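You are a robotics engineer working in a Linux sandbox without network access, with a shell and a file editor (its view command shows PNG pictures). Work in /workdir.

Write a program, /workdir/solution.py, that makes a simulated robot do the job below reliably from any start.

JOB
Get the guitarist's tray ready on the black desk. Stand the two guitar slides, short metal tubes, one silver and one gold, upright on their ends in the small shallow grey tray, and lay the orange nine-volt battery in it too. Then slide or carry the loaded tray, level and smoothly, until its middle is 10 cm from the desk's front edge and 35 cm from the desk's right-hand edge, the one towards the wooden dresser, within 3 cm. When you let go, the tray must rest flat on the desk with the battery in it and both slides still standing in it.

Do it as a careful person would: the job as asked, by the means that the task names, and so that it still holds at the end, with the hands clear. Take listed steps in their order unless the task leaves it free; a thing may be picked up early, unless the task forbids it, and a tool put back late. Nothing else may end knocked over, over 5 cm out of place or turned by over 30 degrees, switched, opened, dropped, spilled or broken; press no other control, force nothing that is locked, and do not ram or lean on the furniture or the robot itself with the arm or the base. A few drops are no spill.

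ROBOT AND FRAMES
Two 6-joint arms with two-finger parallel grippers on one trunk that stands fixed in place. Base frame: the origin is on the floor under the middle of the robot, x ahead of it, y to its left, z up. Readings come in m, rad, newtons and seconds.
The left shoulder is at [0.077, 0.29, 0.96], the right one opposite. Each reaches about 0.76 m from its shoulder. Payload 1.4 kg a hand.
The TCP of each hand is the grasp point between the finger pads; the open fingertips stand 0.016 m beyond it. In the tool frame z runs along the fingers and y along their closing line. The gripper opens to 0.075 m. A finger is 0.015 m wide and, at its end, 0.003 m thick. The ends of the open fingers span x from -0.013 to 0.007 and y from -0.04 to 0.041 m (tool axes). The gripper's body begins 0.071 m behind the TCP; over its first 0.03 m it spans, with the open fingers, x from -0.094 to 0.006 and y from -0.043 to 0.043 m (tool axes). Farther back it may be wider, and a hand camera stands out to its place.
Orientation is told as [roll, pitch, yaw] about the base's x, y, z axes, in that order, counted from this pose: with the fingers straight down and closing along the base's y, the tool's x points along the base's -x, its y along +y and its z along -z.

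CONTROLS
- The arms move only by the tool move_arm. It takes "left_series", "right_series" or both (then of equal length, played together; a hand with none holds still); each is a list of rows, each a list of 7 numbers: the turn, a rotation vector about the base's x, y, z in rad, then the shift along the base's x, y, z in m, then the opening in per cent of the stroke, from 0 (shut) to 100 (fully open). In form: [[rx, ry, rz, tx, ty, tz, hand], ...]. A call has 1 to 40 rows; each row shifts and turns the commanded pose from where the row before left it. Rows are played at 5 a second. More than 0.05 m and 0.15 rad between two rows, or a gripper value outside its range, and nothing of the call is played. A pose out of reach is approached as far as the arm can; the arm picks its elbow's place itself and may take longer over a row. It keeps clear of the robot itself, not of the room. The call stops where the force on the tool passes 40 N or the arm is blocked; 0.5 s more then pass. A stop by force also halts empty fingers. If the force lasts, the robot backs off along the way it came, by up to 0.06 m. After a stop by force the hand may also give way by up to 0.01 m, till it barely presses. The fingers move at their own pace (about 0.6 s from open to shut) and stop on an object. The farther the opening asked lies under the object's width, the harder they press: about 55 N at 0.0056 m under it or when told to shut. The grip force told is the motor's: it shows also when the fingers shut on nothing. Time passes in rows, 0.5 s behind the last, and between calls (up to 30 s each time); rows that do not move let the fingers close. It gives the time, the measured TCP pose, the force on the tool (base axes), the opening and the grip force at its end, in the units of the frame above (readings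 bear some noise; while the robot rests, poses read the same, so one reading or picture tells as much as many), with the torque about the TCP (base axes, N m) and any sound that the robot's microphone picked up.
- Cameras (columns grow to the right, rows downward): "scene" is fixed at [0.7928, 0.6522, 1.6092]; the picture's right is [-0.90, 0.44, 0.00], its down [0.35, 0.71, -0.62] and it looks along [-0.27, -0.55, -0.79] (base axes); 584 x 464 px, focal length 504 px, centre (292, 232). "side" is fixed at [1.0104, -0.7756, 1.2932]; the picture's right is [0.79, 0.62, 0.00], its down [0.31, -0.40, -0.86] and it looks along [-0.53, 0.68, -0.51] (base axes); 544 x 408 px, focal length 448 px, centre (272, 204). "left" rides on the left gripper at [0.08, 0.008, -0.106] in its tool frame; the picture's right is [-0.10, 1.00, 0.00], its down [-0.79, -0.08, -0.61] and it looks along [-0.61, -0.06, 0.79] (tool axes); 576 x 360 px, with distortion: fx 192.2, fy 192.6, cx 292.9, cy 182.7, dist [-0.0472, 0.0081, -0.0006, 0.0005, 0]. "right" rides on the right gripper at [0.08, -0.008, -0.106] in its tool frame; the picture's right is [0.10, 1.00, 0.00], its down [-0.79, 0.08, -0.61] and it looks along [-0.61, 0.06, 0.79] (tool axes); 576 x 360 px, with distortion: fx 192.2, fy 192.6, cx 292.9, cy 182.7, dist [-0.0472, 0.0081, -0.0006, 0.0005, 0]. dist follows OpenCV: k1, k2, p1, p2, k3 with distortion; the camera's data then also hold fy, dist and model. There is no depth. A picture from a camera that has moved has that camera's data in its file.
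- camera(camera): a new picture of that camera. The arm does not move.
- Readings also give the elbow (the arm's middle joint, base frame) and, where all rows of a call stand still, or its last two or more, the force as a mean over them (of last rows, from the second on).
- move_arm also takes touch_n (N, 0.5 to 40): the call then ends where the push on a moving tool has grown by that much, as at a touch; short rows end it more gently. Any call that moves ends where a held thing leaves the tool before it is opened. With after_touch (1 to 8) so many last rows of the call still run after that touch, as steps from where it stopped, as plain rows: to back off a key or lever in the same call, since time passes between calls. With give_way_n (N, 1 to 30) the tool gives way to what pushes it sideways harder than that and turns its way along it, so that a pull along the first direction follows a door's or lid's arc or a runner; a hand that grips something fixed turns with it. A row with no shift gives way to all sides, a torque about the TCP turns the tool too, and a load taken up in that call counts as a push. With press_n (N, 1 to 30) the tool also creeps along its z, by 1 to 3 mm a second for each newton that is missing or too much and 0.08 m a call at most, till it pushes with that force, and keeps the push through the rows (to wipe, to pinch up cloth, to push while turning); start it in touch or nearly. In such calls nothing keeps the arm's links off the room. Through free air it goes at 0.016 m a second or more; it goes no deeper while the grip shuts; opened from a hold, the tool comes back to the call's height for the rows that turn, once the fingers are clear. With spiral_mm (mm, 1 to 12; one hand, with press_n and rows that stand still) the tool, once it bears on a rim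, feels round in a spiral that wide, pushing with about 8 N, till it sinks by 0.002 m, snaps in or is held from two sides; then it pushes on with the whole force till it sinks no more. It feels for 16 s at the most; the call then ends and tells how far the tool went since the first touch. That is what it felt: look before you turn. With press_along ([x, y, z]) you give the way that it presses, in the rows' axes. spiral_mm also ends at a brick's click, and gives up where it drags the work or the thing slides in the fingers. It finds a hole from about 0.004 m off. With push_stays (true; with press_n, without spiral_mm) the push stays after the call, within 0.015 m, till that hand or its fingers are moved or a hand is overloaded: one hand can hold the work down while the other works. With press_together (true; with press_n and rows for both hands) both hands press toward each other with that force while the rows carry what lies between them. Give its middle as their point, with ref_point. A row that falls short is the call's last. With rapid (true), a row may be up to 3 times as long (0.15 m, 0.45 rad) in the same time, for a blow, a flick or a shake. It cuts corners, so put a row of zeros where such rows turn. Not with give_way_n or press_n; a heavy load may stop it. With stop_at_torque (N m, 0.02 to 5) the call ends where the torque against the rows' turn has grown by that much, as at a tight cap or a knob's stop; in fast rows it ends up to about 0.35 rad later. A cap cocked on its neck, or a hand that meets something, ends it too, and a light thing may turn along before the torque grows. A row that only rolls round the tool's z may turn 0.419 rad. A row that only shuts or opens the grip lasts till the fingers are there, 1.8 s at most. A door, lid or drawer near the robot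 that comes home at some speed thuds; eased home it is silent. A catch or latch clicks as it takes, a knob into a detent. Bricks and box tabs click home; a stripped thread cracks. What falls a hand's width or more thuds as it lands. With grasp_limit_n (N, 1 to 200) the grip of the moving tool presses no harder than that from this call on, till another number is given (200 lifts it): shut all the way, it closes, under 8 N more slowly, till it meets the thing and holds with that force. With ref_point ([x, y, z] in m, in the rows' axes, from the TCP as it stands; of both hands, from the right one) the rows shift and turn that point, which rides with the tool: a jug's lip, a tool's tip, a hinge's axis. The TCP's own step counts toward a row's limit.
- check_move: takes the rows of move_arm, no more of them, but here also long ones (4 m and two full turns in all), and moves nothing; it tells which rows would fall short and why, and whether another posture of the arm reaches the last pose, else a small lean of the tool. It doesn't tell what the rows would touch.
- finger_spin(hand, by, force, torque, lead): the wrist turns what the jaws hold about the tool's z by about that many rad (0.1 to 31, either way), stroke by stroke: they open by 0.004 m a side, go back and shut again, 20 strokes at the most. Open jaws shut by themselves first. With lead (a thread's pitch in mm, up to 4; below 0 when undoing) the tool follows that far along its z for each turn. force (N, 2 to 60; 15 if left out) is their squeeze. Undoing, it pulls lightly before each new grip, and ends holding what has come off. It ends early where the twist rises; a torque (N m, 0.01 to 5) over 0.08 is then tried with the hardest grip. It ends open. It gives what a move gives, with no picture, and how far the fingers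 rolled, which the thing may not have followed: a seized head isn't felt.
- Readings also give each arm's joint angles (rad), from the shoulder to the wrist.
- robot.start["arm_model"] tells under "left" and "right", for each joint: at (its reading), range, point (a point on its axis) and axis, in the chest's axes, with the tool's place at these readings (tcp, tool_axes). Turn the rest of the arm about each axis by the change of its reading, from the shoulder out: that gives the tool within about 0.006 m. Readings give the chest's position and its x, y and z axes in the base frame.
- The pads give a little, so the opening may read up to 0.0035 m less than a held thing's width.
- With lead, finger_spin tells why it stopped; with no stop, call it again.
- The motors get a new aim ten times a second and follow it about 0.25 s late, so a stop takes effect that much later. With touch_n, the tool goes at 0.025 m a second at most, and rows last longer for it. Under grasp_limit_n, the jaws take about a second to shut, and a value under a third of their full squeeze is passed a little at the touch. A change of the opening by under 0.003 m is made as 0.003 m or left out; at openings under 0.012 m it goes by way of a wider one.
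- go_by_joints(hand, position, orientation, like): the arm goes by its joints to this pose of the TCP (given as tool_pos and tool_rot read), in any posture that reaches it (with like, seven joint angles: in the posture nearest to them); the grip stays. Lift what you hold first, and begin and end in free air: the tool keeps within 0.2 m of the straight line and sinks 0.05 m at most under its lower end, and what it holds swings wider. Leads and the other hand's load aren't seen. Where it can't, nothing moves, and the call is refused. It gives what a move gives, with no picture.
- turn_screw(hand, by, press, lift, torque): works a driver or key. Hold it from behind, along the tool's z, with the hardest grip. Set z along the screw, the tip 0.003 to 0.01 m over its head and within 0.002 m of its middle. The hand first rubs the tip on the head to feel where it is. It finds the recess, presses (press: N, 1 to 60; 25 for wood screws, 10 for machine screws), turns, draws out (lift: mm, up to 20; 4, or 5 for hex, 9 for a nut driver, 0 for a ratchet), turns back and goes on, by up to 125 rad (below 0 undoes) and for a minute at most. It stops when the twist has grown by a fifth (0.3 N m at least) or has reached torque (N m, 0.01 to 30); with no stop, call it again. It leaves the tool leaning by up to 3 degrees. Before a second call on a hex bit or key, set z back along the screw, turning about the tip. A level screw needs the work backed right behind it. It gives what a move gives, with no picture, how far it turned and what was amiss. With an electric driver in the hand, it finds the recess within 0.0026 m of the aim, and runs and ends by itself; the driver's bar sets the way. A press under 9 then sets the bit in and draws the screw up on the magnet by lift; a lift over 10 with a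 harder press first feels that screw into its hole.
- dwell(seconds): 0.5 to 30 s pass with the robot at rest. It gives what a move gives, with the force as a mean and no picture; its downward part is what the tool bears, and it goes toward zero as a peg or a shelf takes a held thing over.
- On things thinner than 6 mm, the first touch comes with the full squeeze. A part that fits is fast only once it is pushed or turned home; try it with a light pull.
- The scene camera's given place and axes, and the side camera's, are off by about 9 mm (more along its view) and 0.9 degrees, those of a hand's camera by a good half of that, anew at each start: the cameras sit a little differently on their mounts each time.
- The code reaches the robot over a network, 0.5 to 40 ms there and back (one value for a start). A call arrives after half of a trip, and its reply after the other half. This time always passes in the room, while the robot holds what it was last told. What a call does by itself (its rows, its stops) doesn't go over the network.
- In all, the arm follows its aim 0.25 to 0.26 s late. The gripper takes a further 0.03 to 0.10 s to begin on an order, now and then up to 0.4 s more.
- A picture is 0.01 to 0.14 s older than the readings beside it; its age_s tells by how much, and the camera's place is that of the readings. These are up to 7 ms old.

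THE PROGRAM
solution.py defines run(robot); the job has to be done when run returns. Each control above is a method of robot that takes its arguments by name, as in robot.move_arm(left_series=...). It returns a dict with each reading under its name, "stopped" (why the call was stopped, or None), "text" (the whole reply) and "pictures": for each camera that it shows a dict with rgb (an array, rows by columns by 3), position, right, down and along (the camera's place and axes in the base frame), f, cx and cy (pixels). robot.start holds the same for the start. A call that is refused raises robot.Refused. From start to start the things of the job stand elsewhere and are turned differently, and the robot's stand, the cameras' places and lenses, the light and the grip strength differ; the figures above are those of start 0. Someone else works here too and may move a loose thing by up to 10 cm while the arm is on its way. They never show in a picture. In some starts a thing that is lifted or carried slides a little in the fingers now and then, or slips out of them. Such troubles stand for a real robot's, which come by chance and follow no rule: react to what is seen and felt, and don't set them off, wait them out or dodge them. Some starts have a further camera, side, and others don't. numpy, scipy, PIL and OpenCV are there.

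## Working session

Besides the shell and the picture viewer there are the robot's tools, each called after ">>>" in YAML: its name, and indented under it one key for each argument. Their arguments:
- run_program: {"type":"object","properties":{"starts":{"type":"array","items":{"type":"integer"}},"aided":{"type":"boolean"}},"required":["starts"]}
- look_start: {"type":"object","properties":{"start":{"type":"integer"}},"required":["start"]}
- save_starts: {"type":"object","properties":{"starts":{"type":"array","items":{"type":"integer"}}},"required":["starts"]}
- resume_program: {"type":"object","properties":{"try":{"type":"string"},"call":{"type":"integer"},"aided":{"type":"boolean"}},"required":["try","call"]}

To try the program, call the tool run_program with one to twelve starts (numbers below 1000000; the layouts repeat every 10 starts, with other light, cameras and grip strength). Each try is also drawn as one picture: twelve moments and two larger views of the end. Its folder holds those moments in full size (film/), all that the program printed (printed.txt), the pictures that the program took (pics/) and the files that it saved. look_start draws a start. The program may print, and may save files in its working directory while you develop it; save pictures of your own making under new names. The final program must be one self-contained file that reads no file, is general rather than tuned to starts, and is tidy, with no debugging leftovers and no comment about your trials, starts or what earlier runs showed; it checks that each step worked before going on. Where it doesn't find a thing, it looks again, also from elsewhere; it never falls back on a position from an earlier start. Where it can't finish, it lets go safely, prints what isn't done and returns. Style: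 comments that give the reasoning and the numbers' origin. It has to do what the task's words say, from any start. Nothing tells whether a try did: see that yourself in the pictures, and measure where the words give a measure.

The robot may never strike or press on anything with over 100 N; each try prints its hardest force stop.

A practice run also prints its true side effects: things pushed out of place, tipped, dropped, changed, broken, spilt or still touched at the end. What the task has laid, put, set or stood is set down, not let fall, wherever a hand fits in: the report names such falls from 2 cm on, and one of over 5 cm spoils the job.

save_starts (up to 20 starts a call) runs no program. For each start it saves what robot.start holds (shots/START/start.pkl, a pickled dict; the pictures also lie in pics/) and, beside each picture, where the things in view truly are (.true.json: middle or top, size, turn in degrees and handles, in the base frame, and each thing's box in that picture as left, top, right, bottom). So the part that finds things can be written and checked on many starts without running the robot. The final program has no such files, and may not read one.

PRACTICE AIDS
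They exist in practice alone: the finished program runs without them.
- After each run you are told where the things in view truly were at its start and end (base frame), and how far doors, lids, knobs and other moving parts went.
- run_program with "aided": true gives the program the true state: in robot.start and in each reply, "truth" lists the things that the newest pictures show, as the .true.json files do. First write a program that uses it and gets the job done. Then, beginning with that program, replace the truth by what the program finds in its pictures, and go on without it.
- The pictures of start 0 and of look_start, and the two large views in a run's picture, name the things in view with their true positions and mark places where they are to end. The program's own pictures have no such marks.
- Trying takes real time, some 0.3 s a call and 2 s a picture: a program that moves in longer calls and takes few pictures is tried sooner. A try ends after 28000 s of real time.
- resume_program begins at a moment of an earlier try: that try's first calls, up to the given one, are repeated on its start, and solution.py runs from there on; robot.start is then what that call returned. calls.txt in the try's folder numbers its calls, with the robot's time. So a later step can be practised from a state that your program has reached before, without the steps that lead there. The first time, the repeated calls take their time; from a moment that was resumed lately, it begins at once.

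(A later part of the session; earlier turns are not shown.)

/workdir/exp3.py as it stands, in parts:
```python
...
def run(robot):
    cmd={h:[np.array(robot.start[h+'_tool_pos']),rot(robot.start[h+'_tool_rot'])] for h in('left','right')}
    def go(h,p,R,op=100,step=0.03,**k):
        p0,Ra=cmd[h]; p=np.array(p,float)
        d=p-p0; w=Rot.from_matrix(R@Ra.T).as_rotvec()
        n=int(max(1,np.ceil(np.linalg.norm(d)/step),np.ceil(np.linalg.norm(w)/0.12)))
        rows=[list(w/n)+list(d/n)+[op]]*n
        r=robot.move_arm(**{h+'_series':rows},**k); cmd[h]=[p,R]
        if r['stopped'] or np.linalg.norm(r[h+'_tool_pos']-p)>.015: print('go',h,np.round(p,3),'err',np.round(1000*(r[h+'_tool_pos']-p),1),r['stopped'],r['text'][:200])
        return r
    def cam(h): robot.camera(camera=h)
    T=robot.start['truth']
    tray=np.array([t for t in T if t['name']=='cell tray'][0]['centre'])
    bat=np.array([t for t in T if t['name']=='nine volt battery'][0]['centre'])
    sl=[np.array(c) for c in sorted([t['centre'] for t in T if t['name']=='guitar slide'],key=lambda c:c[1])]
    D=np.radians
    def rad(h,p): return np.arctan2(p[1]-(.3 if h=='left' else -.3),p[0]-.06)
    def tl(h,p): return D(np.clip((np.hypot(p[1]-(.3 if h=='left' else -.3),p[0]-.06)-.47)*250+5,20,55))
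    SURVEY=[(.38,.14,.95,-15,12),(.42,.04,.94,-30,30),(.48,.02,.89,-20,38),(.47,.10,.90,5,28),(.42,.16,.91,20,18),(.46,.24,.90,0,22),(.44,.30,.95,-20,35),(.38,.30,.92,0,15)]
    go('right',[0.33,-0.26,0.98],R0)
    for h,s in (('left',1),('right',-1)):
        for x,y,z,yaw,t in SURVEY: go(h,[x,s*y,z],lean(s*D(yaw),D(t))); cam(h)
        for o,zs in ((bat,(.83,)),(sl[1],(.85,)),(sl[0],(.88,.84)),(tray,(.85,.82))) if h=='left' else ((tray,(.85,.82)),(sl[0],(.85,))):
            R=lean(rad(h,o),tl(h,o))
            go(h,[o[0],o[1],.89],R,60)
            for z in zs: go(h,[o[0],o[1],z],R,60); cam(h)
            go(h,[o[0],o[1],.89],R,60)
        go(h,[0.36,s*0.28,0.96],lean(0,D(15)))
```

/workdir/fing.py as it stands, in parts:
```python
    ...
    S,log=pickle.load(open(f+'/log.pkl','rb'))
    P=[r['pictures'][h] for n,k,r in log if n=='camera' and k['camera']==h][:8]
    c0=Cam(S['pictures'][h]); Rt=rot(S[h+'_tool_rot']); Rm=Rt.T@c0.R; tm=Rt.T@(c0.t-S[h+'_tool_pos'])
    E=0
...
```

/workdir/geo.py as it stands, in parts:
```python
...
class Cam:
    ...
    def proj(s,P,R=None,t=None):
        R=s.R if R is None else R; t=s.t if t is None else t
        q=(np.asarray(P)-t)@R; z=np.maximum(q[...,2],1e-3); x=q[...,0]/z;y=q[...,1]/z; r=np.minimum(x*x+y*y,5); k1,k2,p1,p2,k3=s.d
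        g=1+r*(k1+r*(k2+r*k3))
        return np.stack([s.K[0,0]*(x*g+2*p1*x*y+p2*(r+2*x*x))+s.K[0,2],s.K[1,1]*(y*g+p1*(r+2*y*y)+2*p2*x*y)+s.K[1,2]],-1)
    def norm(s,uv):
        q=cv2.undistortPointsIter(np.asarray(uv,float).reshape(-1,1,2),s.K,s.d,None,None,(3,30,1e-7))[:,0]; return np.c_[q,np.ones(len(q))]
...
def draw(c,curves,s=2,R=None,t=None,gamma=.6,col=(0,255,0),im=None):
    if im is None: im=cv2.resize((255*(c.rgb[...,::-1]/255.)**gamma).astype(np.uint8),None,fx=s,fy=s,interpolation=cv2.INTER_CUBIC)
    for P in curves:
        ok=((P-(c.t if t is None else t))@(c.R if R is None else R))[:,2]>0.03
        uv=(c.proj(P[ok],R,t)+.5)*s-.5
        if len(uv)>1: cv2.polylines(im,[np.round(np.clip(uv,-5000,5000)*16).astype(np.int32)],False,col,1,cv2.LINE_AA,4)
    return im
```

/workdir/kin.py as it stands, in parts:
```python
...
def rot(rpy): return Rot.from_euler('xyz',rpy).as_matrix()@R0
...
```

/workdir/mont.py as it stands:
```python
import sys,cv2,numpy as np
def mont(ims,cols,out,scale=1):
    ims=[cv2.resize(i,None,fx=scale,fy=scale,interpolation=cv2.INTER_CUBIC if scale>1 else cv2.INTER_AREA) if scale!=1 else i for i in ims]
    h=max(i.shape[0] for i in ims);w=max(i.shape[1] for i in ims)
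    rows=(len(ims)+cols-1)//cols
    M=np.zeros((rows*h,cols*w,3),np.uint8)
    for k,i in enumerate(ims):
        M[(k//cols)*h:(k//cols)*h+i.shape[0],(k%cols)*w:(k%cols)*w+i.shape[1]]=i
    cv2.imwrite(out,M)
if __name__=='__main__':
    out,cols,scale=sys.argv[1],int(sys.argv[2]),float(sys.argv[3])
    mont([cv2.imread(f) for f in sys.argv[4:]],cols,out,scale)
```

View /workdir/tmp/a.png

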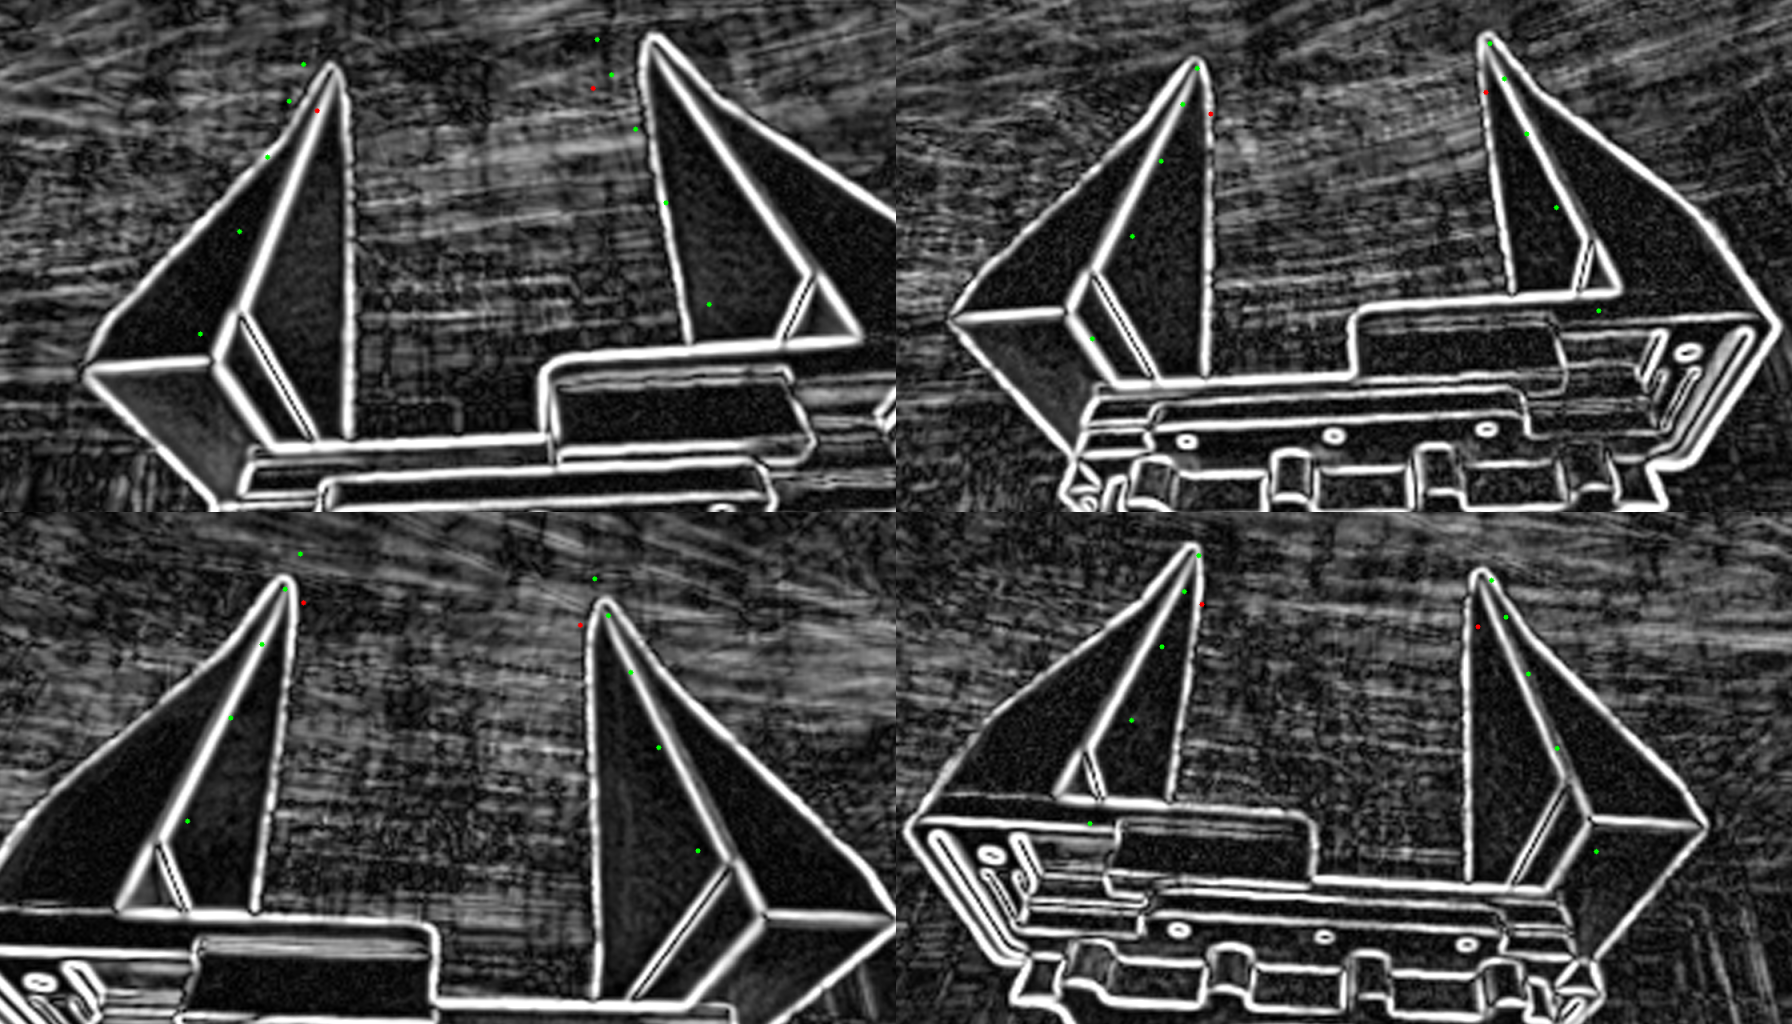

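```bash
cd /workdir; cat > fing2.py <<'E'
import pickle,glob
from geo import *
from kin import *
from mont import mont
np.set_printoptions(suppress=True,linewidth=200,precision=1)
def field(rgb):
    g=cv2.GaussianBlur(np.sqrt(rgb.astype(np.float32)+4),(0,0),.7); gx=cv2.Sobel(g,-1,1,0);gy=cv2.Sobel(g,-1,0,1)
    a=(gx*gx-gy*gy).sum(2);b=(2*gx*gy).sum(2);m=np.sqrt((gx*gx+gy*gy).sum(2)); n=m*(cv2.GaussianBlur(m,(0,0),2.5)+np.median(m))+1e-6
    return np.dstack([a/n,b/n])
D=[]
for f in sorted(glob.glob('runs/004*/log.pkl')):
    S,log=pickle.load(open(f,'rb'))
    for h in('left','right'):
        P=[r['pictures'][h] for n,k,r in log if n=='camera' and k['camera']==h]
        c0=Cam(S['pictures'][h]); Rt=rot(S[h+'_tool_rot']); Rm=Rt.T@c0.R; tm=Rt.T@(c0.t-S[h+'_tool_pos'])
        D.append((c0,Rm,tm,np.mean([field(p['rgb']) for p in P[:8]],0),np.mean([field(p['rgb']) for p in P[8:]],0),P[0]))
def model(m,w):
    out=[]
    tip=[.007,0,.016]
    A=[[.007,m[0],.014],[.007,m[1],-.04]]
    B=[[m[2],m[0],.016],[m[3],m[1],-.03]]
    C=[[.007,m[4],.015],[.007,m[5],0.0],[.007,m[6],-.04]]
    for s in(-1,1):
        for l in (A,B,C[:2],C[1:]):
            out.append(np.linspace(l[0],l[1],16 if l is not C[:2] else 6)*[1,s,1]+[0,s*w/2,0])
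    return out
def score(d,curves,T,k):
    c,Rm,tm=d[:3]; P=np.concatenate([(a[1:]+a[:-1])/2 for a in curves]); dP=np.concatenate([a[1:]-a[:-1] for a in curves])*.01
    X=P[None]-T[:,None]
    uv=c.proj(X,Rm,tm); t=c.proj(X+dP,Rm,tm)-uv; t/=np.linalg.norm(t,axis=-1,keepdims=True)
    F=cv2.remap(d[k],uv.astype(np.float32),None,cv2.INTER_LINEAR)
    return (-(t[...,0]**2-t[...,1]**2)*F[...,0]-2*t[...,0]*t[...,1]*F[...,1]).mean(1)
rng=np.random.default_rng(0)
def cem(f,x,sd,n=400,it=12):
    C=np.diag(np.square(sd))
    for _ in range(it):
        X=rng.multivariate_normal(x,C,n); X[0]=x; s=f(X); o=np.argsort(-s)[:n//10]; x=X[o[0]]; C=.7*np.cov(X[o].T)+.15*C
    return x,s[o[0]]
m=np.array([0,.002,-.006,-.04,.003,.007,.026]); T=np.zeros((16,3))
for it in range(5):
    S=[]
    for i,d in enumerate(D):
        T[i],s=cem(lambda X:score(d,model(m,.075),X,3)+score(d,model(m,.045),X,4),T[i],[.006 if it<2 else .001]*3,2000 if it<2 else 300); S.append(s/2)
    m,s=cem(lambda M:np.array([np.mean([score(d,model(x,.075),T[i:i+1],3)+score(d,model(x,.045),T[i:i+1],4) for i,d in enumerate(D)]) for x in M]),m,[.0005,.001,.003,.005,.0007,.001,.002],100,8)
    print(m*1e3,round(s/2,3),'mean T',T.mean(0)*1e3,'sd',T.std(0)*1e3)
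print(T.T*1e3,np.array(S)*100)
ims=[]
for i in (0,4,7,13):
    d=D[i]; c=Cam(d[5]); c.rgb=np.repeat(np.clip(np.linalg.norm(d[3],axis=2)*120,0,255).astype(np.uint8)[...,None],3,2)
    ims.append(draw(c,model(m,.075),3,d[1],d[2]+T[i],1,(0,0,255))[420:840,450:1350])
mont(ims,2,'tmp/a.png')
E
time python3 fing2.py
```

```text
[  0.2   2.7  -7.8 -45.4   3.5   6.2  24.9] 0.813 mean T [ 2.  -0.5  5.6] sd [3.6 3.4 7.6]
[  0.    2.9  -7.4 -48.6   3.7   6.1  19.7] 0.918 mean T [ 2.2 -0.5  6. ] sd [3.8 3.5 6.8]
[ -0.    3.   -7.2 -50.9   3.9   5.8  20.5] 1.048 mean T [ 2.4 -0.5  4.4] sd [3.9 3.4 5.2]
[  0.    3.   -7.8 -51.3   3.9   5.7  20.6] 1.075 mean T [ 2.3 -0.5  4.7] sd [3.9 3.4 5.3]
[  0.    3.   -8.8 -51.2   3.9   5.7  20.7] 1.078 mean T [ 2.3 -0.5  5. ] sd [3.9 3.5 5.5]
[[ -1.5   4.5  -5.3   3.7   2.    5.6  -3.2   2.   11.    7.1  -0.8   3.4  -1.    3.8   3.9   1.2]
 [-10.5  -1.8   2.4  -0.1   0.9  -3.4   2.8  -0.5  -3.3   2.2  -1.5  -3.5   0.3   2.2   3.8   2.2]
 [ 10.5   4.2   2.1   7.8  -2.4   5.9   5.5  13.9   3.1  11.5  11.3  -3.4   9.8  -5.2   4.2   1.4]] [106.8 106.7 112.6 107.1 108.  104.9 100.7 109.1  93.1 113.5 124.2  92.8 119.9 102.8 110.3 111.3]
real	0m40.553s
user	0m37.962s
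sys	0m3.227s
```

View /workdir/tmp/a.png

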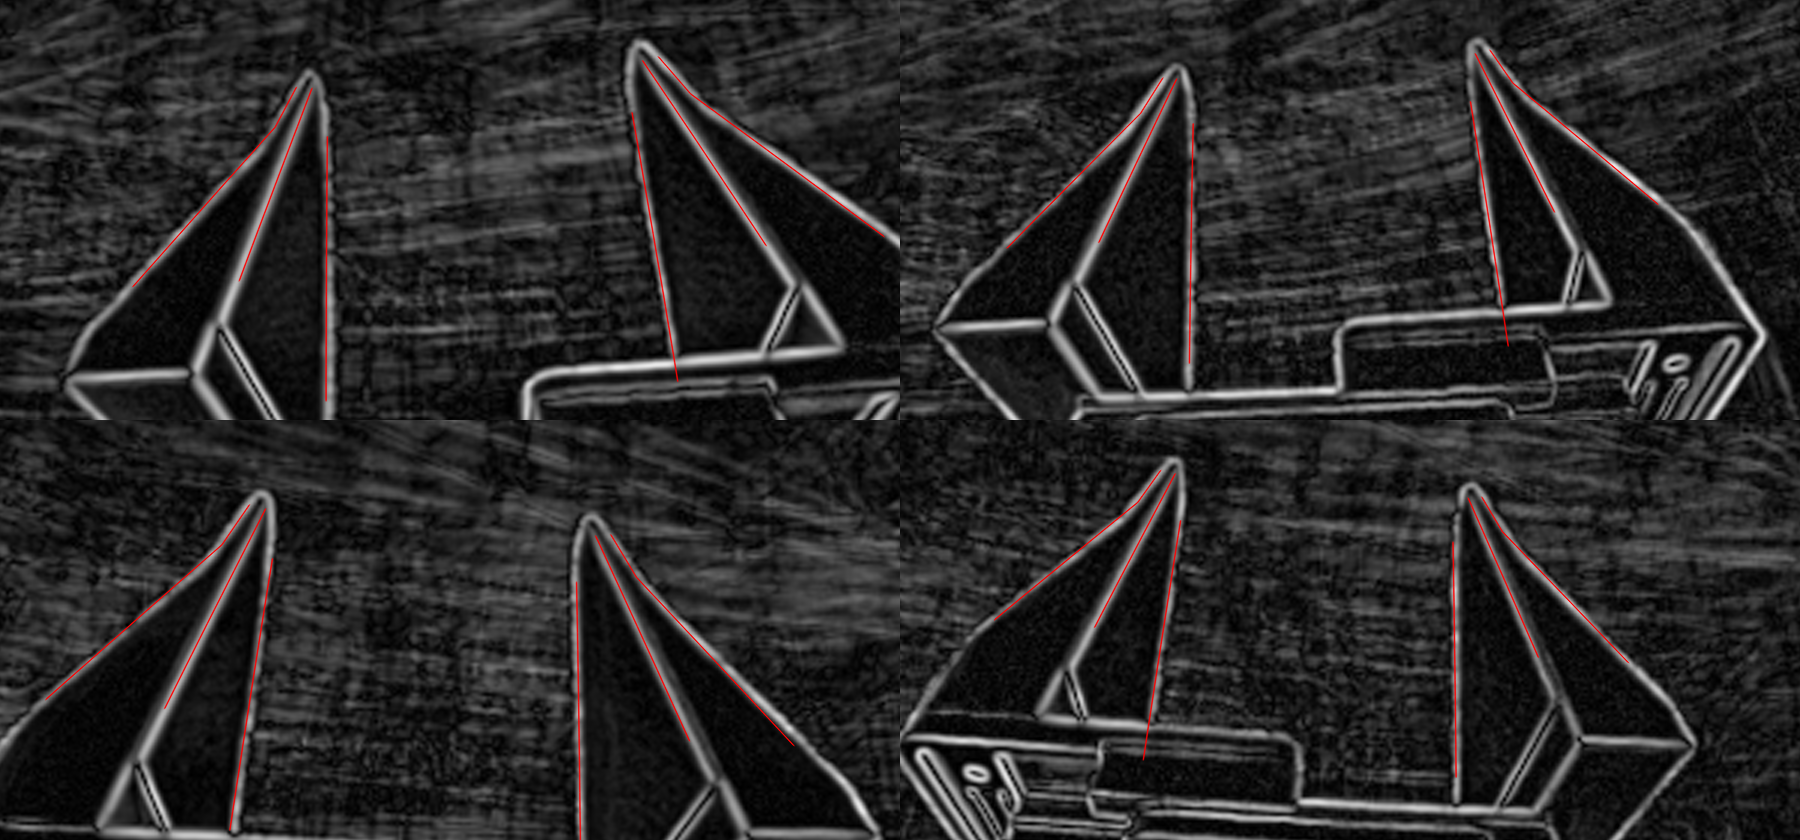

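```bash
cd /workdir; python3 - <<'E'
import pickle,glob
from geo import *
from kin import *
np.set_printoptions(suppress=True,linewidth=200,precision=2)
for f in sorted(glob.glob('runs/004*/log.pkl'))[:3]:
    S,log=pickle.load(open(f,'rb')); last=S; out={'left':[],'right':[]}
    for h in out:
        c=Cam(S['pictures'][h]); Rt=rot(S[h+'_tool_rot']); out[h].append(np.r_[1e3*Rt.T@(c.t-S[h+'_tool_pos']),np.degrees(Rot.from_matrix(Rt.T@c.R).as_rotvec())])
    for n,k,r in log:
        if n=='move_arm': last=r
        else:
            h=k['camera']; c=Cam(r['pictures'][h]); Rt=rot(last[h+'_tool_rot']); out[h].append(np.r_[1e3*Rt.T@(c.t-last[h+'_tool_pos']),np.degrees(Rot.from_matrix(Rt.T@c.R).as_rotvec())])
    for h in out: o=np.array(out[h]); print(h,o[0],o[1:].mean(0),o[1:].std(0))
S,log=pickle.load(open('runs/004_start2/log.pkl','rb'))
P=[r['pictures'][k['camera']]['rgb'][::-1,::-1,::-1] for n,k,r in log if n=='camera']
from mont import mont
g=lambda i:(255*(i/255.)**.6).astype(np.uint8)
mont([g(P[13][150:360,130:450]),g(P[11][170:360,140:450]),g(P[8][170:360,140:450]),g(P[23][150:360,130:450])],2,'tmp/a.png',2.5)
E
```

```text
left [  79.1     7.1  -107.1   -28.53  -31.32   91.8 ] [  78.69    7.16 -106.56  -28.47  -31.35   91.8 ] [0.27 0.24 0.28 0.04 0.05 0.03]
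right [  80.52   -7.83 -106.52  -30.58  -27.76   81.13] [  79.99   -7.38 -106.85  -30.6   -27.75   81.11] [0.27 0.23 0.11 0.05 0.03 0.03]
left [  80.36    7.84 -106.52  -28.48  -31.43   91.84] [  79.79    7.24 -106.96  -28.45  -31.4    91.8 ] [0.26 0.27 0.17 0.04 0.03 0.04]
right [  79.35   -7.04 -106.41  -30.58  -27.74   81.23] [  79.01   -7.14 -106.43  -30.57  -27.77   81.12] [0.23 0.24 0.21 0.03 0.06 0.02]
left [  80.04    8.11 -106.8   -28.49  -31.41   91.77] [  79.93    7.92 -107.14  -28.49  -31.35   91.75] [0.21 0.31 0.18 0.05 0.05 0.04]
right [  78.85   -7.45 -106.58  -30.61  -27.76   81.14] [  78.73   -7.78 -106.32  -30.57  -27.71   81.08] [0.12 0.28 0.13 0.03 0.05 0.03]
```

View /workdir/tmp/a.png

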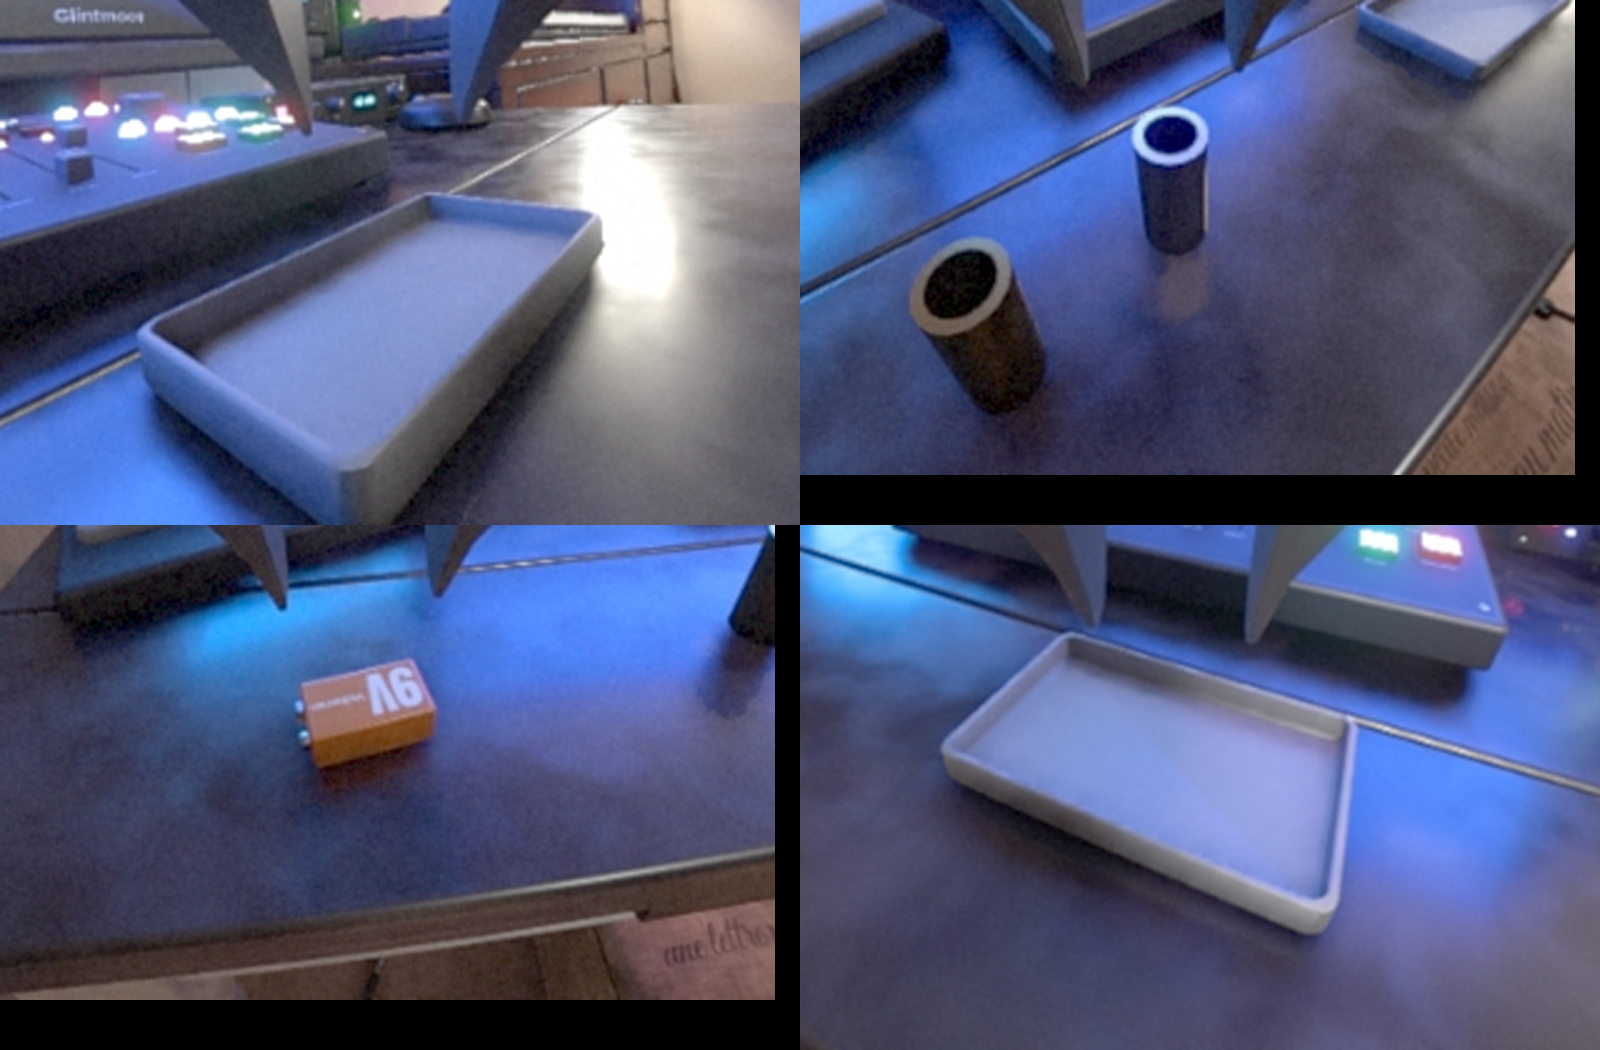

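```bash
cd /workdir; mkdir -p parts; cat > parts/a_base.py <<'E'
import cv2
import numpy as np
from scipy.ndimage import maximum_filter
from scipy.optimize import least_squares
from scipy.spatial.transform import Rotation

UP = np.array([0.0, 0.0, 1.0])
STROKE = 0.075                     # the gripper's full opening

# The things' sizes (m). Each has its origin in its middle, z up, x along its length.
SLIDE_R, SLIDE_BORE_R, SLIDE_H = 0.0125, 0.009, 0.050
BATTERY = np.array([0.045, 0.026, 0.017])      # the case; its terminals add 3 mm
TRAY = np.array([0.125, 0.075, 0.014])
TRAY_WALL, TRAY_FLOOR = 0.003, 0.002


class Trouble(Exception):
    """A step did not work; the message says what."""


# ---------------------------------------------------------------- poses (4 x 4)

def pose(position=(0, 0, 0), rotation=np.eye(3)):
    """One pose, or a stack of them where the arguments are stacks."""
    position, rotation = np.asarray(position, float), np.asarray(rotation)
    out = np.zeros(np.broadcast_shapes(position.shape[:-1], rotation.shape[:-2]) + (4, 4))
    out[..., :3, :3], out[..., :3, 3], out[..., 3, 3] = rotation, position, 1
    return out


def turn(rotvec):
    return Rotation.from_rotvec(rotvec).as_matrix()


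def turn_z(angle):
    return turn(np.multiply.outer(angle, UP))


def rotvec_between(start, end):
    return Rotation.from_matrix(end[:3, :3] @ start[:3, :3].T).as_rotvec()


def apply(poses, points):
    return points @ np.swapaxes(poses[..., :3, :3], -1, -2) + poses[..., None, :3, 3]


def shifted(frame, by):
    return pose(frame[..., :3, 3] + by, frame[..., :3, :3])


def unit(v):
    return v / (np.linalg.norm(v, axis=-1, keepdims=True) + 1e-12)


def heading(frame):
    return np.arctan2(frame[1, 0], frame[0, 0])


def wrap(angle, period=2 * np.pi):
    return (angle + period / 2) % period - period / 2


FINGERS_DOWN = np.diag([-1.0, 1.0, -1.0])


def leaning(yaw, lean):
    """Tool axes with a level closing line and the fingers leaning out towards yaw."""
    return turn_z(yaw) @ turn(np.multiply.outer(lean, [0, -1, 0])) @ FINGERS_DOWN


def climb(score, start, spread, tries=250, rounds=10):
    """Maximise a vectorised score by the cross-entropy method: (best argument, its score)."""
    rng = np.random.default_rng(0)
    best, cover = np.array(start, float), np.diag(np.square(spread))
    for _ in range(rounds):
        batch = rng.multivariate_normal(best, cover, tries)
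        batch[0] = best
        values = score(batch)
        order = np.argsort(-values)[:tries // 10]
        best, cover = batch[order[0]], 0.7 * np.cov(batch[order].T) + 0.15 * cover
    return best, values[order[0]]


E
cat > parts/b_view.py <<'E'
# ---------------------------------------------------------------- pictures

def edge_field(channels):
    """Edge direction (as a doubled angle) times edge strength over its surroundings.

    Dividing by the local strength plus the picture's grain makes a dark tube on the dark
    desk count like a bright one, whatever the camera's gain.
    """
    smooth = cv2.GaussianBlur(channels, (0, 0), 0.7)
    gx, gy = cv2.Sobel(smooth, -1, 1, 0), cv2.Sobel(smooth, -1, 0, 1)
    size = np.sqrt((gx * gx + gy * gy).sum(2))
    scale = size * (cv2.GaussianBlur(size, (0, 0), 2.5) + np.median(size)) + 1e-6
    return np.dstack([(gx * gx - gy * gy).sum(2) / scale, (2 * gx * gy).sum(2) / scale])


def sample(image, pixels):
    flat = pixels.reshape(-1, pixels.shape[-2], 2).astype(np.float32)
    parts = [cv2.remap(image, flat[i:i + 30000], None, cv2.INTER_LINEAR)
             for i in range(0, len(flat), 30000)]      # remap takes under 32767 rows
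    return np.concatenate(parts).reshape(pixels.shape[:-1] + image.shape[2:])


class View:
    """A hand camera's picture with the arm's readings at that moment."""

    def __init__(self, arm, picture):
        self.arm, self.joints, self.read, self.width = arm, arm.joints, arm.read, arm.width
        self.matrix = np.array([[picture["f"], 0, picture["cx"]],
                                [0, picture.get("fy", picture["f"]), picture["cy"]], [0, 0, 1]])
        self.dist = np.array(picture.get("dist", np.zeros(5)), float)
        # The square root evens out the grain between dark and bright parts.
        self.colour = np.sqrt(picture["rgb"].astype(np.float32) + 4)
        self.edges = edge_field(self.colour)

    @cached_property
    def free(self):
        """1 where the picture shows the room, 0 where the gripper hides it."""
        mask = np.ones(self.edges.shape[:2], np.float32)
        for part in gripper_blocks(self.width):
            pixels = self.project(part, self.arm.mount)
            cv2.fillConvexPoly(mask, cv2.convexHull(pixels.round().astype(np.int32)), 0)
        mask[[0, -1]] = mask[:, [0, -1]] = 0
        return cv2.erode(mask, np.ones((5, 5)))

    @cached_property
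    def tool(self):
        return self.arm.correction(self.joints) @ self.read

    @cached_property
    def camera(self):
        return self.tool @ self.arm.mount

    def project(self, points, camera=None):
        camera = self.camera if camera is None else camera
        local = ((points - camera[:3, 3]) @ camera[:3, :3]).astype(np.float32)
        depth = np.maximum(local[..., 2], 1e-3)
        x, y = local[..., 0] / depth, local[..., 1] / depth
        r = np.minimum(x * x + y * y, 5)        # the lens model folds back far outside the picture
        k1, k2, p1, p2, k3 = self.dist.tolist()
        gain = 1 + r * (k1 + r * (k2 + r * k3))
        (fx, _, cx), (_, fy, cy), _ = self.matrix.tolist()
        return np.stack([fx * (x * gain + 2 * p1 * x * y + p2 * (r + 2 * x * x)) + cx,
                         fy * (y * gain + p1 * (r + 2 * y * y) + 2 * p2 * x * y) + cy], -1)

    def rays(self, pixels):
        """Unit rays through these pixels, in the camera's axes."""
        flat = cv2.undistortPointsIter(np.array(pixels, float).reshape(-1, 1, 2), self.matrix,
                                       self.dist, None, None, (cv2.TERM_CRITERIA_COUNT, 20, 0))
        return unit(np.c_[flat[:, 0], np.ones(len(flat))])

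    def edge_support(self, poses, outline, edges=None, camera=None):
        """For each pose and outline point: how well an edge runs along it, and its pixel."""
        points, tangents = outline
        pixels = self.project(apply(poses, points), camera)
        along = unit(self.project(apply(poses, points + 0.001 * tangents), camera) - pixels)
        field = sample(self.edges if edges is None else edges, pixels)
        u, v = along[..., 0], along[..., 1]
        return (v * v - u * u) * field[..., 0] - 2 * u * v * field[..., 1], pixels


# ---------------------------------------------------------------- outlines

def outline_of(curves):
    """Polylines as (points, unit tangents), one for each segment."""
    return (np.concatenate([(c[1:] + c[:-1]) / 2 for c in curves]),
            np.concatenate([unit(c[1:] - c[:-1]) for c in curves]))


def arc(radius, z, middle, half_angle, count):
    angles = middle + np.linspace(-half_angle, half_angle, count + 1)
    return np.c_[radius * np.cos(angles), radius * np.sin(angles), np.full(count + 1, z)]


def slide_outline(eye):
    """The edges of a slide that an eye at this place (in the slide's frame) sees."""
    facing = np.arctan2(eye[1], eye[0])
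    half = np.arccos(min(SLIDE_R / np.hypot(*eye[:2]), 0.99))
    ends = [arc(SLIDE_R, z, facing, half, 8) for z in (-SLIDE_H / 2, SLIDE_H / 2)]
    curves = [np.linspace(ends[0][i], ends[1][i], 11) for i in (0, -1)]
    for z, near_half in zip((-SLIDE_H / 2, SLIDE_H / 2), ends):
        if eye[2] / z > 1.3:       # this end's face shows, with the bore in it
            curves += [arc(SLIDE_R, z, facing, np.pi, 16), arc(SLIDE_BORE_R, z, facing, np.pi, 14)]
        else:
            curves.append(near_half)
    return outline_of(curves)


def battery_outline(eye):
    """The edges of the battery's case that border on a face turned to the eye."""
    half, curves = BATTERY / 2, []
    for axis in range(3):
        a, b = (axis + 1) % 3, (axis + 2) % 3
        for sign_a, sign_b in ((-1, -1), (-1, 1), (1, -1), (1, 1)):
            if sign_a * eye[a] > half[a] or sign_b * eye[b] > half[b]:
                ends = np.tile(half, (2, 1))
                ends[:, a] *= sign_a
                ends[:, b] *= sign_b
                ends[:, axis] = np.array([-1, 1]) * (half[axis] - 0.002)    # rounded corners
                curves.append(np.linspace(*ends, int(half[axis] / 0.002)))
    return outline_of(curves)


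def tray_outline(eye):
    """Each wall's two rim edges, and its foot on the side that is turned to the eye."""
    half, curves = TRAY / 2, []
    for axis, sign in ((0, -1), (0, 1), (1, -1), (1, 1)):
        outside = sign * eye[axis] > half[axis]
        foot = (0, -half[2]) if outside else (TRAY_WALL, TRAY_FLOOR - half[2])
        for inset, z in ((0.0004, half[2] - 0.0004), (TRAY_WALL - 0.0004, half[2] - 0.0004), foot):
            ends = np.full((2, 3), z)
            ends[:, axis] = sign * (half[axis] - inset)
            ends[:, 1 - axis] = np.array([-1, 1]) * (half[1 - axis] - 0.007)    # rounded corners
            curves.append(np.linspace(*ends, 11))
    return outline_of(curves)


def finger_outline(width):
    """The three long edges of each finger in the tool frame, traced from the hand camera."""
    inner = [(0.007, 0, 0.014), (0.007, 0.003, -0.040)]
    back = [(-0.0088, 0, 0.016), (-0.043, 0.0025, -0.021)]
    outer_tip = [(0.007, 0.0039, 0.015), (0.007, 0.0057, 0)]
    outer = [(0.007, 0.0057, 0), (0.007, 0.0207, -0.040)]
    return outline_of([(np.linspace(*ends, count) + [0, width / 2, 0]) * [1, side, 1] + FINGER_SHIFT
                       for side in (-1, 1)
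                       for ends, count in ((inner, 16), (back, 14), (outer_tip, 6), (outer, 16))])

FINGER_SHIFT = np.zeros(3)

def gripper_blocks(width):
    """Corner points of convex blocks that cover the fingers and the body (tool frame)."""
    finger = np.array([(0.009, 0, 0.018), (-0.010, 0, 0.018), (0.009, 0.005, 0.018),
                       (0.009, 0.030, -0.060), (0.009, 0, -0.075), (-0.090, 0, -0.060),
                       (-0.090, 0.010, -0.075)]) + [0, width / 2, 0]
    body = np.array([(x, y, z) for x in (-0.09, 0.009) for y in (-0.052, 0.052)
                     for z in (-0.052, -0.11)])
    return finger, finger * [1, -1, 1], body


E
cat > parts/c_calib.py <<'E'
# ---------------------------------------------------------------- calibration

def fit_mount(arm, views):
    """Find where the camera sits relative to the fingers.

    The fingers keep their place in the picture while the room moves, so in the mean of the
    views' edge fields only they remain.
    """
    edges = np.mean([view.edges for view in views], 0)
    outline = finger_outline(views[0].width)

    def score(shifts, field):
        return views[0].edge_support(pose(-shifts), outline, field, arm.mount)[0].mean(-1)

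    blurred = cv2.GaussianBlur(edges, (0, 0), 2)
    shift, _ = climb(lambda s: score(s, blurred), np.zeros(3), [0.007] * 3, 3000, 5)
    shift, support = climb(lambda s: score(s, edges), shift, [0.002] * 3, 600)
    arm.mount = shifted(arm.mount, shift)
    return support


def matched_rays(views):
    """Rays to the same spots of the room from pairs of views: (view, view, rays, rays)."""
    sift, found = cv2.SIFT_create(1000, contrastThreshold=0.015), []
    for view in views:
        grey = cv2.normalize(view.colour.mean(2), None, 0, 255, cv2.NORM_MINMAX, cv2.CV_8U)
        spots, looks = sift.detectAndCompute(grey, cv2.erode(view.free, np.ones((9, 9))).astype(np.uint8))
        found.append((view.rays([s.pt for s in spots]), np.sqrt(looks / looks.sum(1, keepdims=True))))
    pairs = []
    for i, (rays_i, looks_i) in enumerate(found):
        for j, (rays_j, looks_j) in enumerate(found[:i]):
            index = np.array([(a.queryIdx, a.trainIdx)
                              for a, b in cv2.BFMatcher().knnMatch(looks_i, looks_j, 2)
                              if a.distance < 0.8 * b.distance])
            if len(index) >= 15:
                pairs.append((i, j, rays_i[index[:, 0]], rays_j[index[:, 1]]))
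    return pairs


def fit_joints(arm, views):
    """Find the joints' offsets and the camera's small turn on its mount.

    Two rays to one spot must lie in a plane with the line between the two cameras. The
    offsets are those for which the matched rays of all pairs of views do.
    """
    pairs, mount = matched_rays(views), arm.mount
    # Expected sizes (rad): the wrist's three joints carry most of the stated 2 to 6 degrees.
    expected = np.array([0.01, 0.01, 0.01, 0.06, 0.06, 0.06, 0.008, 0.008, 0.008])
    first = np.concatenate([np.full(len(a), i) for i, _, a, _ in pairs])
    second = np.concatenate([np.full(len(a), j) for _, j, a, _ in pairs])
    rays = [np.concatenate([pair[k] for pair in pairs]) for k in (2, 3)]

    def misses(x):
        """How far each match is from its plane, in pixels."""
        arm.offsets, arm.mount = x[:6], pose(rotation=turn(x[6:])) @ mount
        cameras = np.array([arm.correction(v.joints) @ v.read @ arm.mount for v in views])
        a, b = (np.einsum("nij,nj->ni", cameras[k, :3, :3], r) for k, r in zip((first, second), rays))
        base = unit(cameras[first, :3, 3] - cameras[second, :3, 3])
        across = np.cross(base, a), np.cross(base, b)
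        scale = np.sqrt(sum((c * c).sum(1) for c in across))
        return views[0].matrix[0, 0] * (across[0] * b).sum(1) / scale

    x = np.zeros(9)
    for tolerance in (8, 4, 2, 1, 0.6, 0.6):       # px; false matches lose their weight step by step
        weight = 1 / (1 + (misses(x) / tolerance) ** 2) / tolerance
        # The matches of a view share its errors, so they count far less than their number.
        x = least_squares(lambda x: np.r_[WEIGHT * weight * misses(x), x / expected], x,
                          x_scale=expected, max_nfev=4).x
    return int((np.abs(misses(x)) < 1).sum()), len(first)

WEIGHT = 0.3

E
cat > parts/d_arm.py <<'E'
# ---------------------------------------------------------------- the arms

class Arm:
    def __init__(self, robot, side):
        self.robot, self.side, self.sign = robot, side, 1 if side == "left" else -1
        model = robot.start["arm_model"][side]
        self.real = [i for i, axis in enumerate(model["axis"]) if np.any(axis)]
        self.home = np.array(model["at"])[self.real]
        self.points = np.array(model["point"])[self.real] + robot.start["chest position"]
        self.axes = unit(np.array(model["axis"])[self.real])
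        self.offsets = np.zeros(6)
        self.take(robot.start)
        picture = robot.start["pictures"][side]
        axes = Rotation.from_matrix(np.array([picture[k] for k in ("right", "down", "along")]).T)
        self.mount = np.linalg.inv(self.read) @ pose(picture["position"], axes.as_matrix())

    def take(self, reply):
        """Keep the readings of a reply."""
        axes = Rotation.from_euler("xyz", reply[self.side + "_tool_rot"]).as_matrix() @ FINGERS_DOWN
        self.read = pose(reply[self.side + "_tool_pos"], axes)
        self.joints = np.array(reply[self.side + "_joint angles"])[self.real]
        self.width = reply[self.side + "_width"]

    def chain(self, joints):
        out = np.eye(4)
        for rotation, point in zip(turn(self.axes * (joints - self.home)[:, None]), self.points):
            out = out @ pose(point - rotation @ point, rotation)
        return out

    def correction(self, joints):
        """What turns a pose as it is read at these joint angles into the true one."""
        return self.chain(joints + self.offsets) @ np.linalg.inv(self.chain(joints))

E
cat > tv.py <<'E'
import pickle,glob,sys,time
from functools import cached_property
for f in ('a_base','b_view','c_calib','d_arm'): exec(open(f'parts/{f}.py').read())
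np.set_printoptions(suppress=True,linewidth=200,precision=1)
class Rb: pass
def load(f,ncal=8):
    S,log=pickle.load(open(f,'rb')); rb=Rb(); rb.start=S
    arms={h:Arm(rb,h) for h in('left','right')}; V={h:[] for h in arms}
    for n,k,r in log:
        if n=='move_arm':
            for a in arms.values(): a.take(r)
        elif k['camera'] in arms:
            v=View(arms[k['camera']],r['pictures'][k['camera']]); v.truth=r.get('truth'); v.rgb=r['pictures'][k['camera']]['rgb']; V[k['camera']].append(v)
    info={}
    for h,a in arms.items():
        m0=a.mount; s=fit_mount(a,V[h][:ncal]); sh=a.mount[:3,3]-m0[:3,3]; n=fit_joints(a,V[h][:ncal]); info[h]=(s,sh,n,rotvec_between(m0,a.mount))
    return arms,V,info
OUT={'guitar slide':slide_outline,'cell tray':tray_outline,'nine volt battery':battery_outline}
def refine(v,name,T,sd=.003):
    o=OUT[name](apply(np.linalg.inv(T),v.camera[:3,3][None])[0])
    mk=lambda x: pose(T[:3,3]+x[...,:3],turn_z(x[...,3]*(name!='guitar slide'))@T[:3,:3])
    def sc(X,e=None):
        s,px=v.edge_support(mk(X),o,e); return (s*sample(v.free,px)).mean(-1)
    b=cv2.GaussianBlur(v.edges,(0,0),1.5)
    x,s=climb(lambda X:sc(X,b),np.zeros(4),[sd,sd,sd,.03],800,4)
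    x,s=climb(sc,x,[.002,.002,.002,.02],400,10)
    vis=sample(v.free,v.edge_support(mk(x)[None],o)[1]).mean()
    return x,s/max(vis,.01),vis,mk(x),o
if __name__=='__main__':
  R=[]
  for f in sorted(glob.glob('runs/004*/log.pkl')):
    t=time.time(); arms,V,info=load(f)
    for h,a in arms.items():
        print(f[9:15],h[0],'%.2f'%info[h][0],info[h][1]*1e3,info[h][2],np.degrees(a.offsets),np.degrees(info[h][3]),end=' ')
        E=[]
        for i,v in enumerate(V[h]):
            for th in v.truth:
                if th['name'] not in OUT: continue
                T=pose(th['centre'],turn_z(np.radians(th['yaw']))); d=np.linalg.norm(T[:3,3]-v.camera[:3,3])
                if d>.3: continue
                x,s,vis,_,_=refine(v,th['name'],T)
                if vis>.8: R.append((f[9:15],h,i,th['name'],d,x,s,v.tool,T)); E.append(x[:3]*1e3)
        print('err',np.median(E,0),'mad',np.median(np.abs(E-np.median(E,0)),0))
  pickle.dump(R,open('tmp/R.pkl','wb'))
E
time python3 tv.py
```

```text
start0 l 1.09 [ -1.3 -10.6  10. ] (1217, 2068) [ 0.   0.4  0.  -1.8 -2.5 -1. ] [ 0.2 -0.2  0. ] err [  8.5 -11.4 -11.5] mad [2.6 2.2 1.5]
start0 r 1.06 [ 4.2 -1.8  5.7] (839, 1599) [-0.  -0.   0.  -2.  -1.3 -0.3] [-0.3  0.  -0. ] err [11.1  5.4 -5.8] mad [2.  1.9 1.2]
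start1 l 1.22 [-5.6  2.4  3.3] (632, 1643) [-0.   0.3  0.1  2.2 -1.5  1. ] [ 0.  -0.3 -0. ] err [-9.8 -8.1 -7.6] mad [1.8 1.4 1.9]
start1 r 1.10 [ 4.  -0.1  6.6] (1012, 1815) [ 0.   0.2  0.  -0.8 -1.2  1.4] [ 0.  -0.1  0. ] err [ 3.5  8.  -8.8] mad [1.7 1.6 1.8]
start2 l 1.15 [ 1.8  0.9 -2.1] (802, 1678) [-0.   0.2  0.1  0.6  0.7 -0.8] [ 0.2 -0.1 -0. ] err [ 0.4  1.4 -8.1] mad [1.1 0.7 1.2]
start2 r 1.13 [ 5.7 -3.4  5.7] (977, 1852) [ 0.   0.2  0.  -1.1  0.5 -2. ] [-0.  -0.2 -0.1] err [ 7.  -0.8 -9.3] mad [2.3 1.4 1.8]
start3 l 1.06 [-3.6  2.7  7.1] (874, 1679) [-0.   0.2  0.1  0.1 -0.5 -0.7] [ 0.1 -0.2 -0. ] err [ 0.9 -3.3 -9.3] mad [1.6 1.3 0.9]
start3 r 0.98 [ 2.  -0.6 13.5] (1070, 1966) [ 0.   0.2  0.2  3.1  0.5 -0.4] [-0.5 -0.  -0. ] err [-10.5  -0.3  -5.2] mad [0.8 0.8 0.5]
start4 l 1.03 [10.9 -3.4  4. ] (1124, 2235) [-0.   0.2  0.1 -0.8 -0.5 -0.5] [ 0.1 -0.4 -0. ] err [  3.9  -2.8 -10.2] mad [1.8 1.5 1.4]
start4 r 1.08 [ 7.1  2.2 11.6] (880, 1645) [-0.   0.3  0.1  2.1  1.2 -1.1] [ 0.1 -0.3 -0. ] err [-5.3 -1.7 -5.3] mad [1.3 2.1 0.9]
start5 l 1.32 [-0.8 -1.5 11.4] (865, 1661) [ 0.   0.3  0.1  0.5 -1.7 -1.3] [ 0.2 -0.1  0.1] err [-3.1 -6.7 -7.9] mad [1.2 1.2 1.1]
start5 r 1.02 [ 3.3 -3.7 -2.9] (878, 1761) [-0.  -0.  -0.  -3.9  0.4 -0.1] [-0.3  0.2 -0. ] err [19.   0.1 -8.2] mad [4.7 2.5 2.4]
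start7 l 1.25 [-1.3  0.3 10.7] (791, 1677) [-0.   0.1 -0.  -3.3 -1.   0.1] [ 0. -0. -0.] err [15.  -6.1 -6.1] mad [1.7 1.3 1.5]
start7 r 1.07 [ 3.6  2.1 -4. ] (709, 1469) [-0.   0.2  0.1  2.9 -0.4  1.1] [ 0.  -0.2  0. ] err [-9.3  4.3 -4. ] mad [2.3 1.3 0.8]
start8 l 1.15 [3.7 3.7 4.4] (958, 1848) [-0.   0.4  0.2  4.3 -0.3 -0.8] [ 0.2 -0.2 -0. ] err [-14.   -3.4  -4.8] mad [4.2 2.2 4.2]
start8 r 1.17 [0.9 2.2 2.8] (839, 1837) [ 0.   0.2  0.1 -0.4 -0.2 -2.3] [-0.2 -0.1 -0. ] err [ 3.5  1.6 -9.6] mad [2.6 1.7 1.8]
real	0m28.512s
user	0m35.338s
sys	0m1.446s
```

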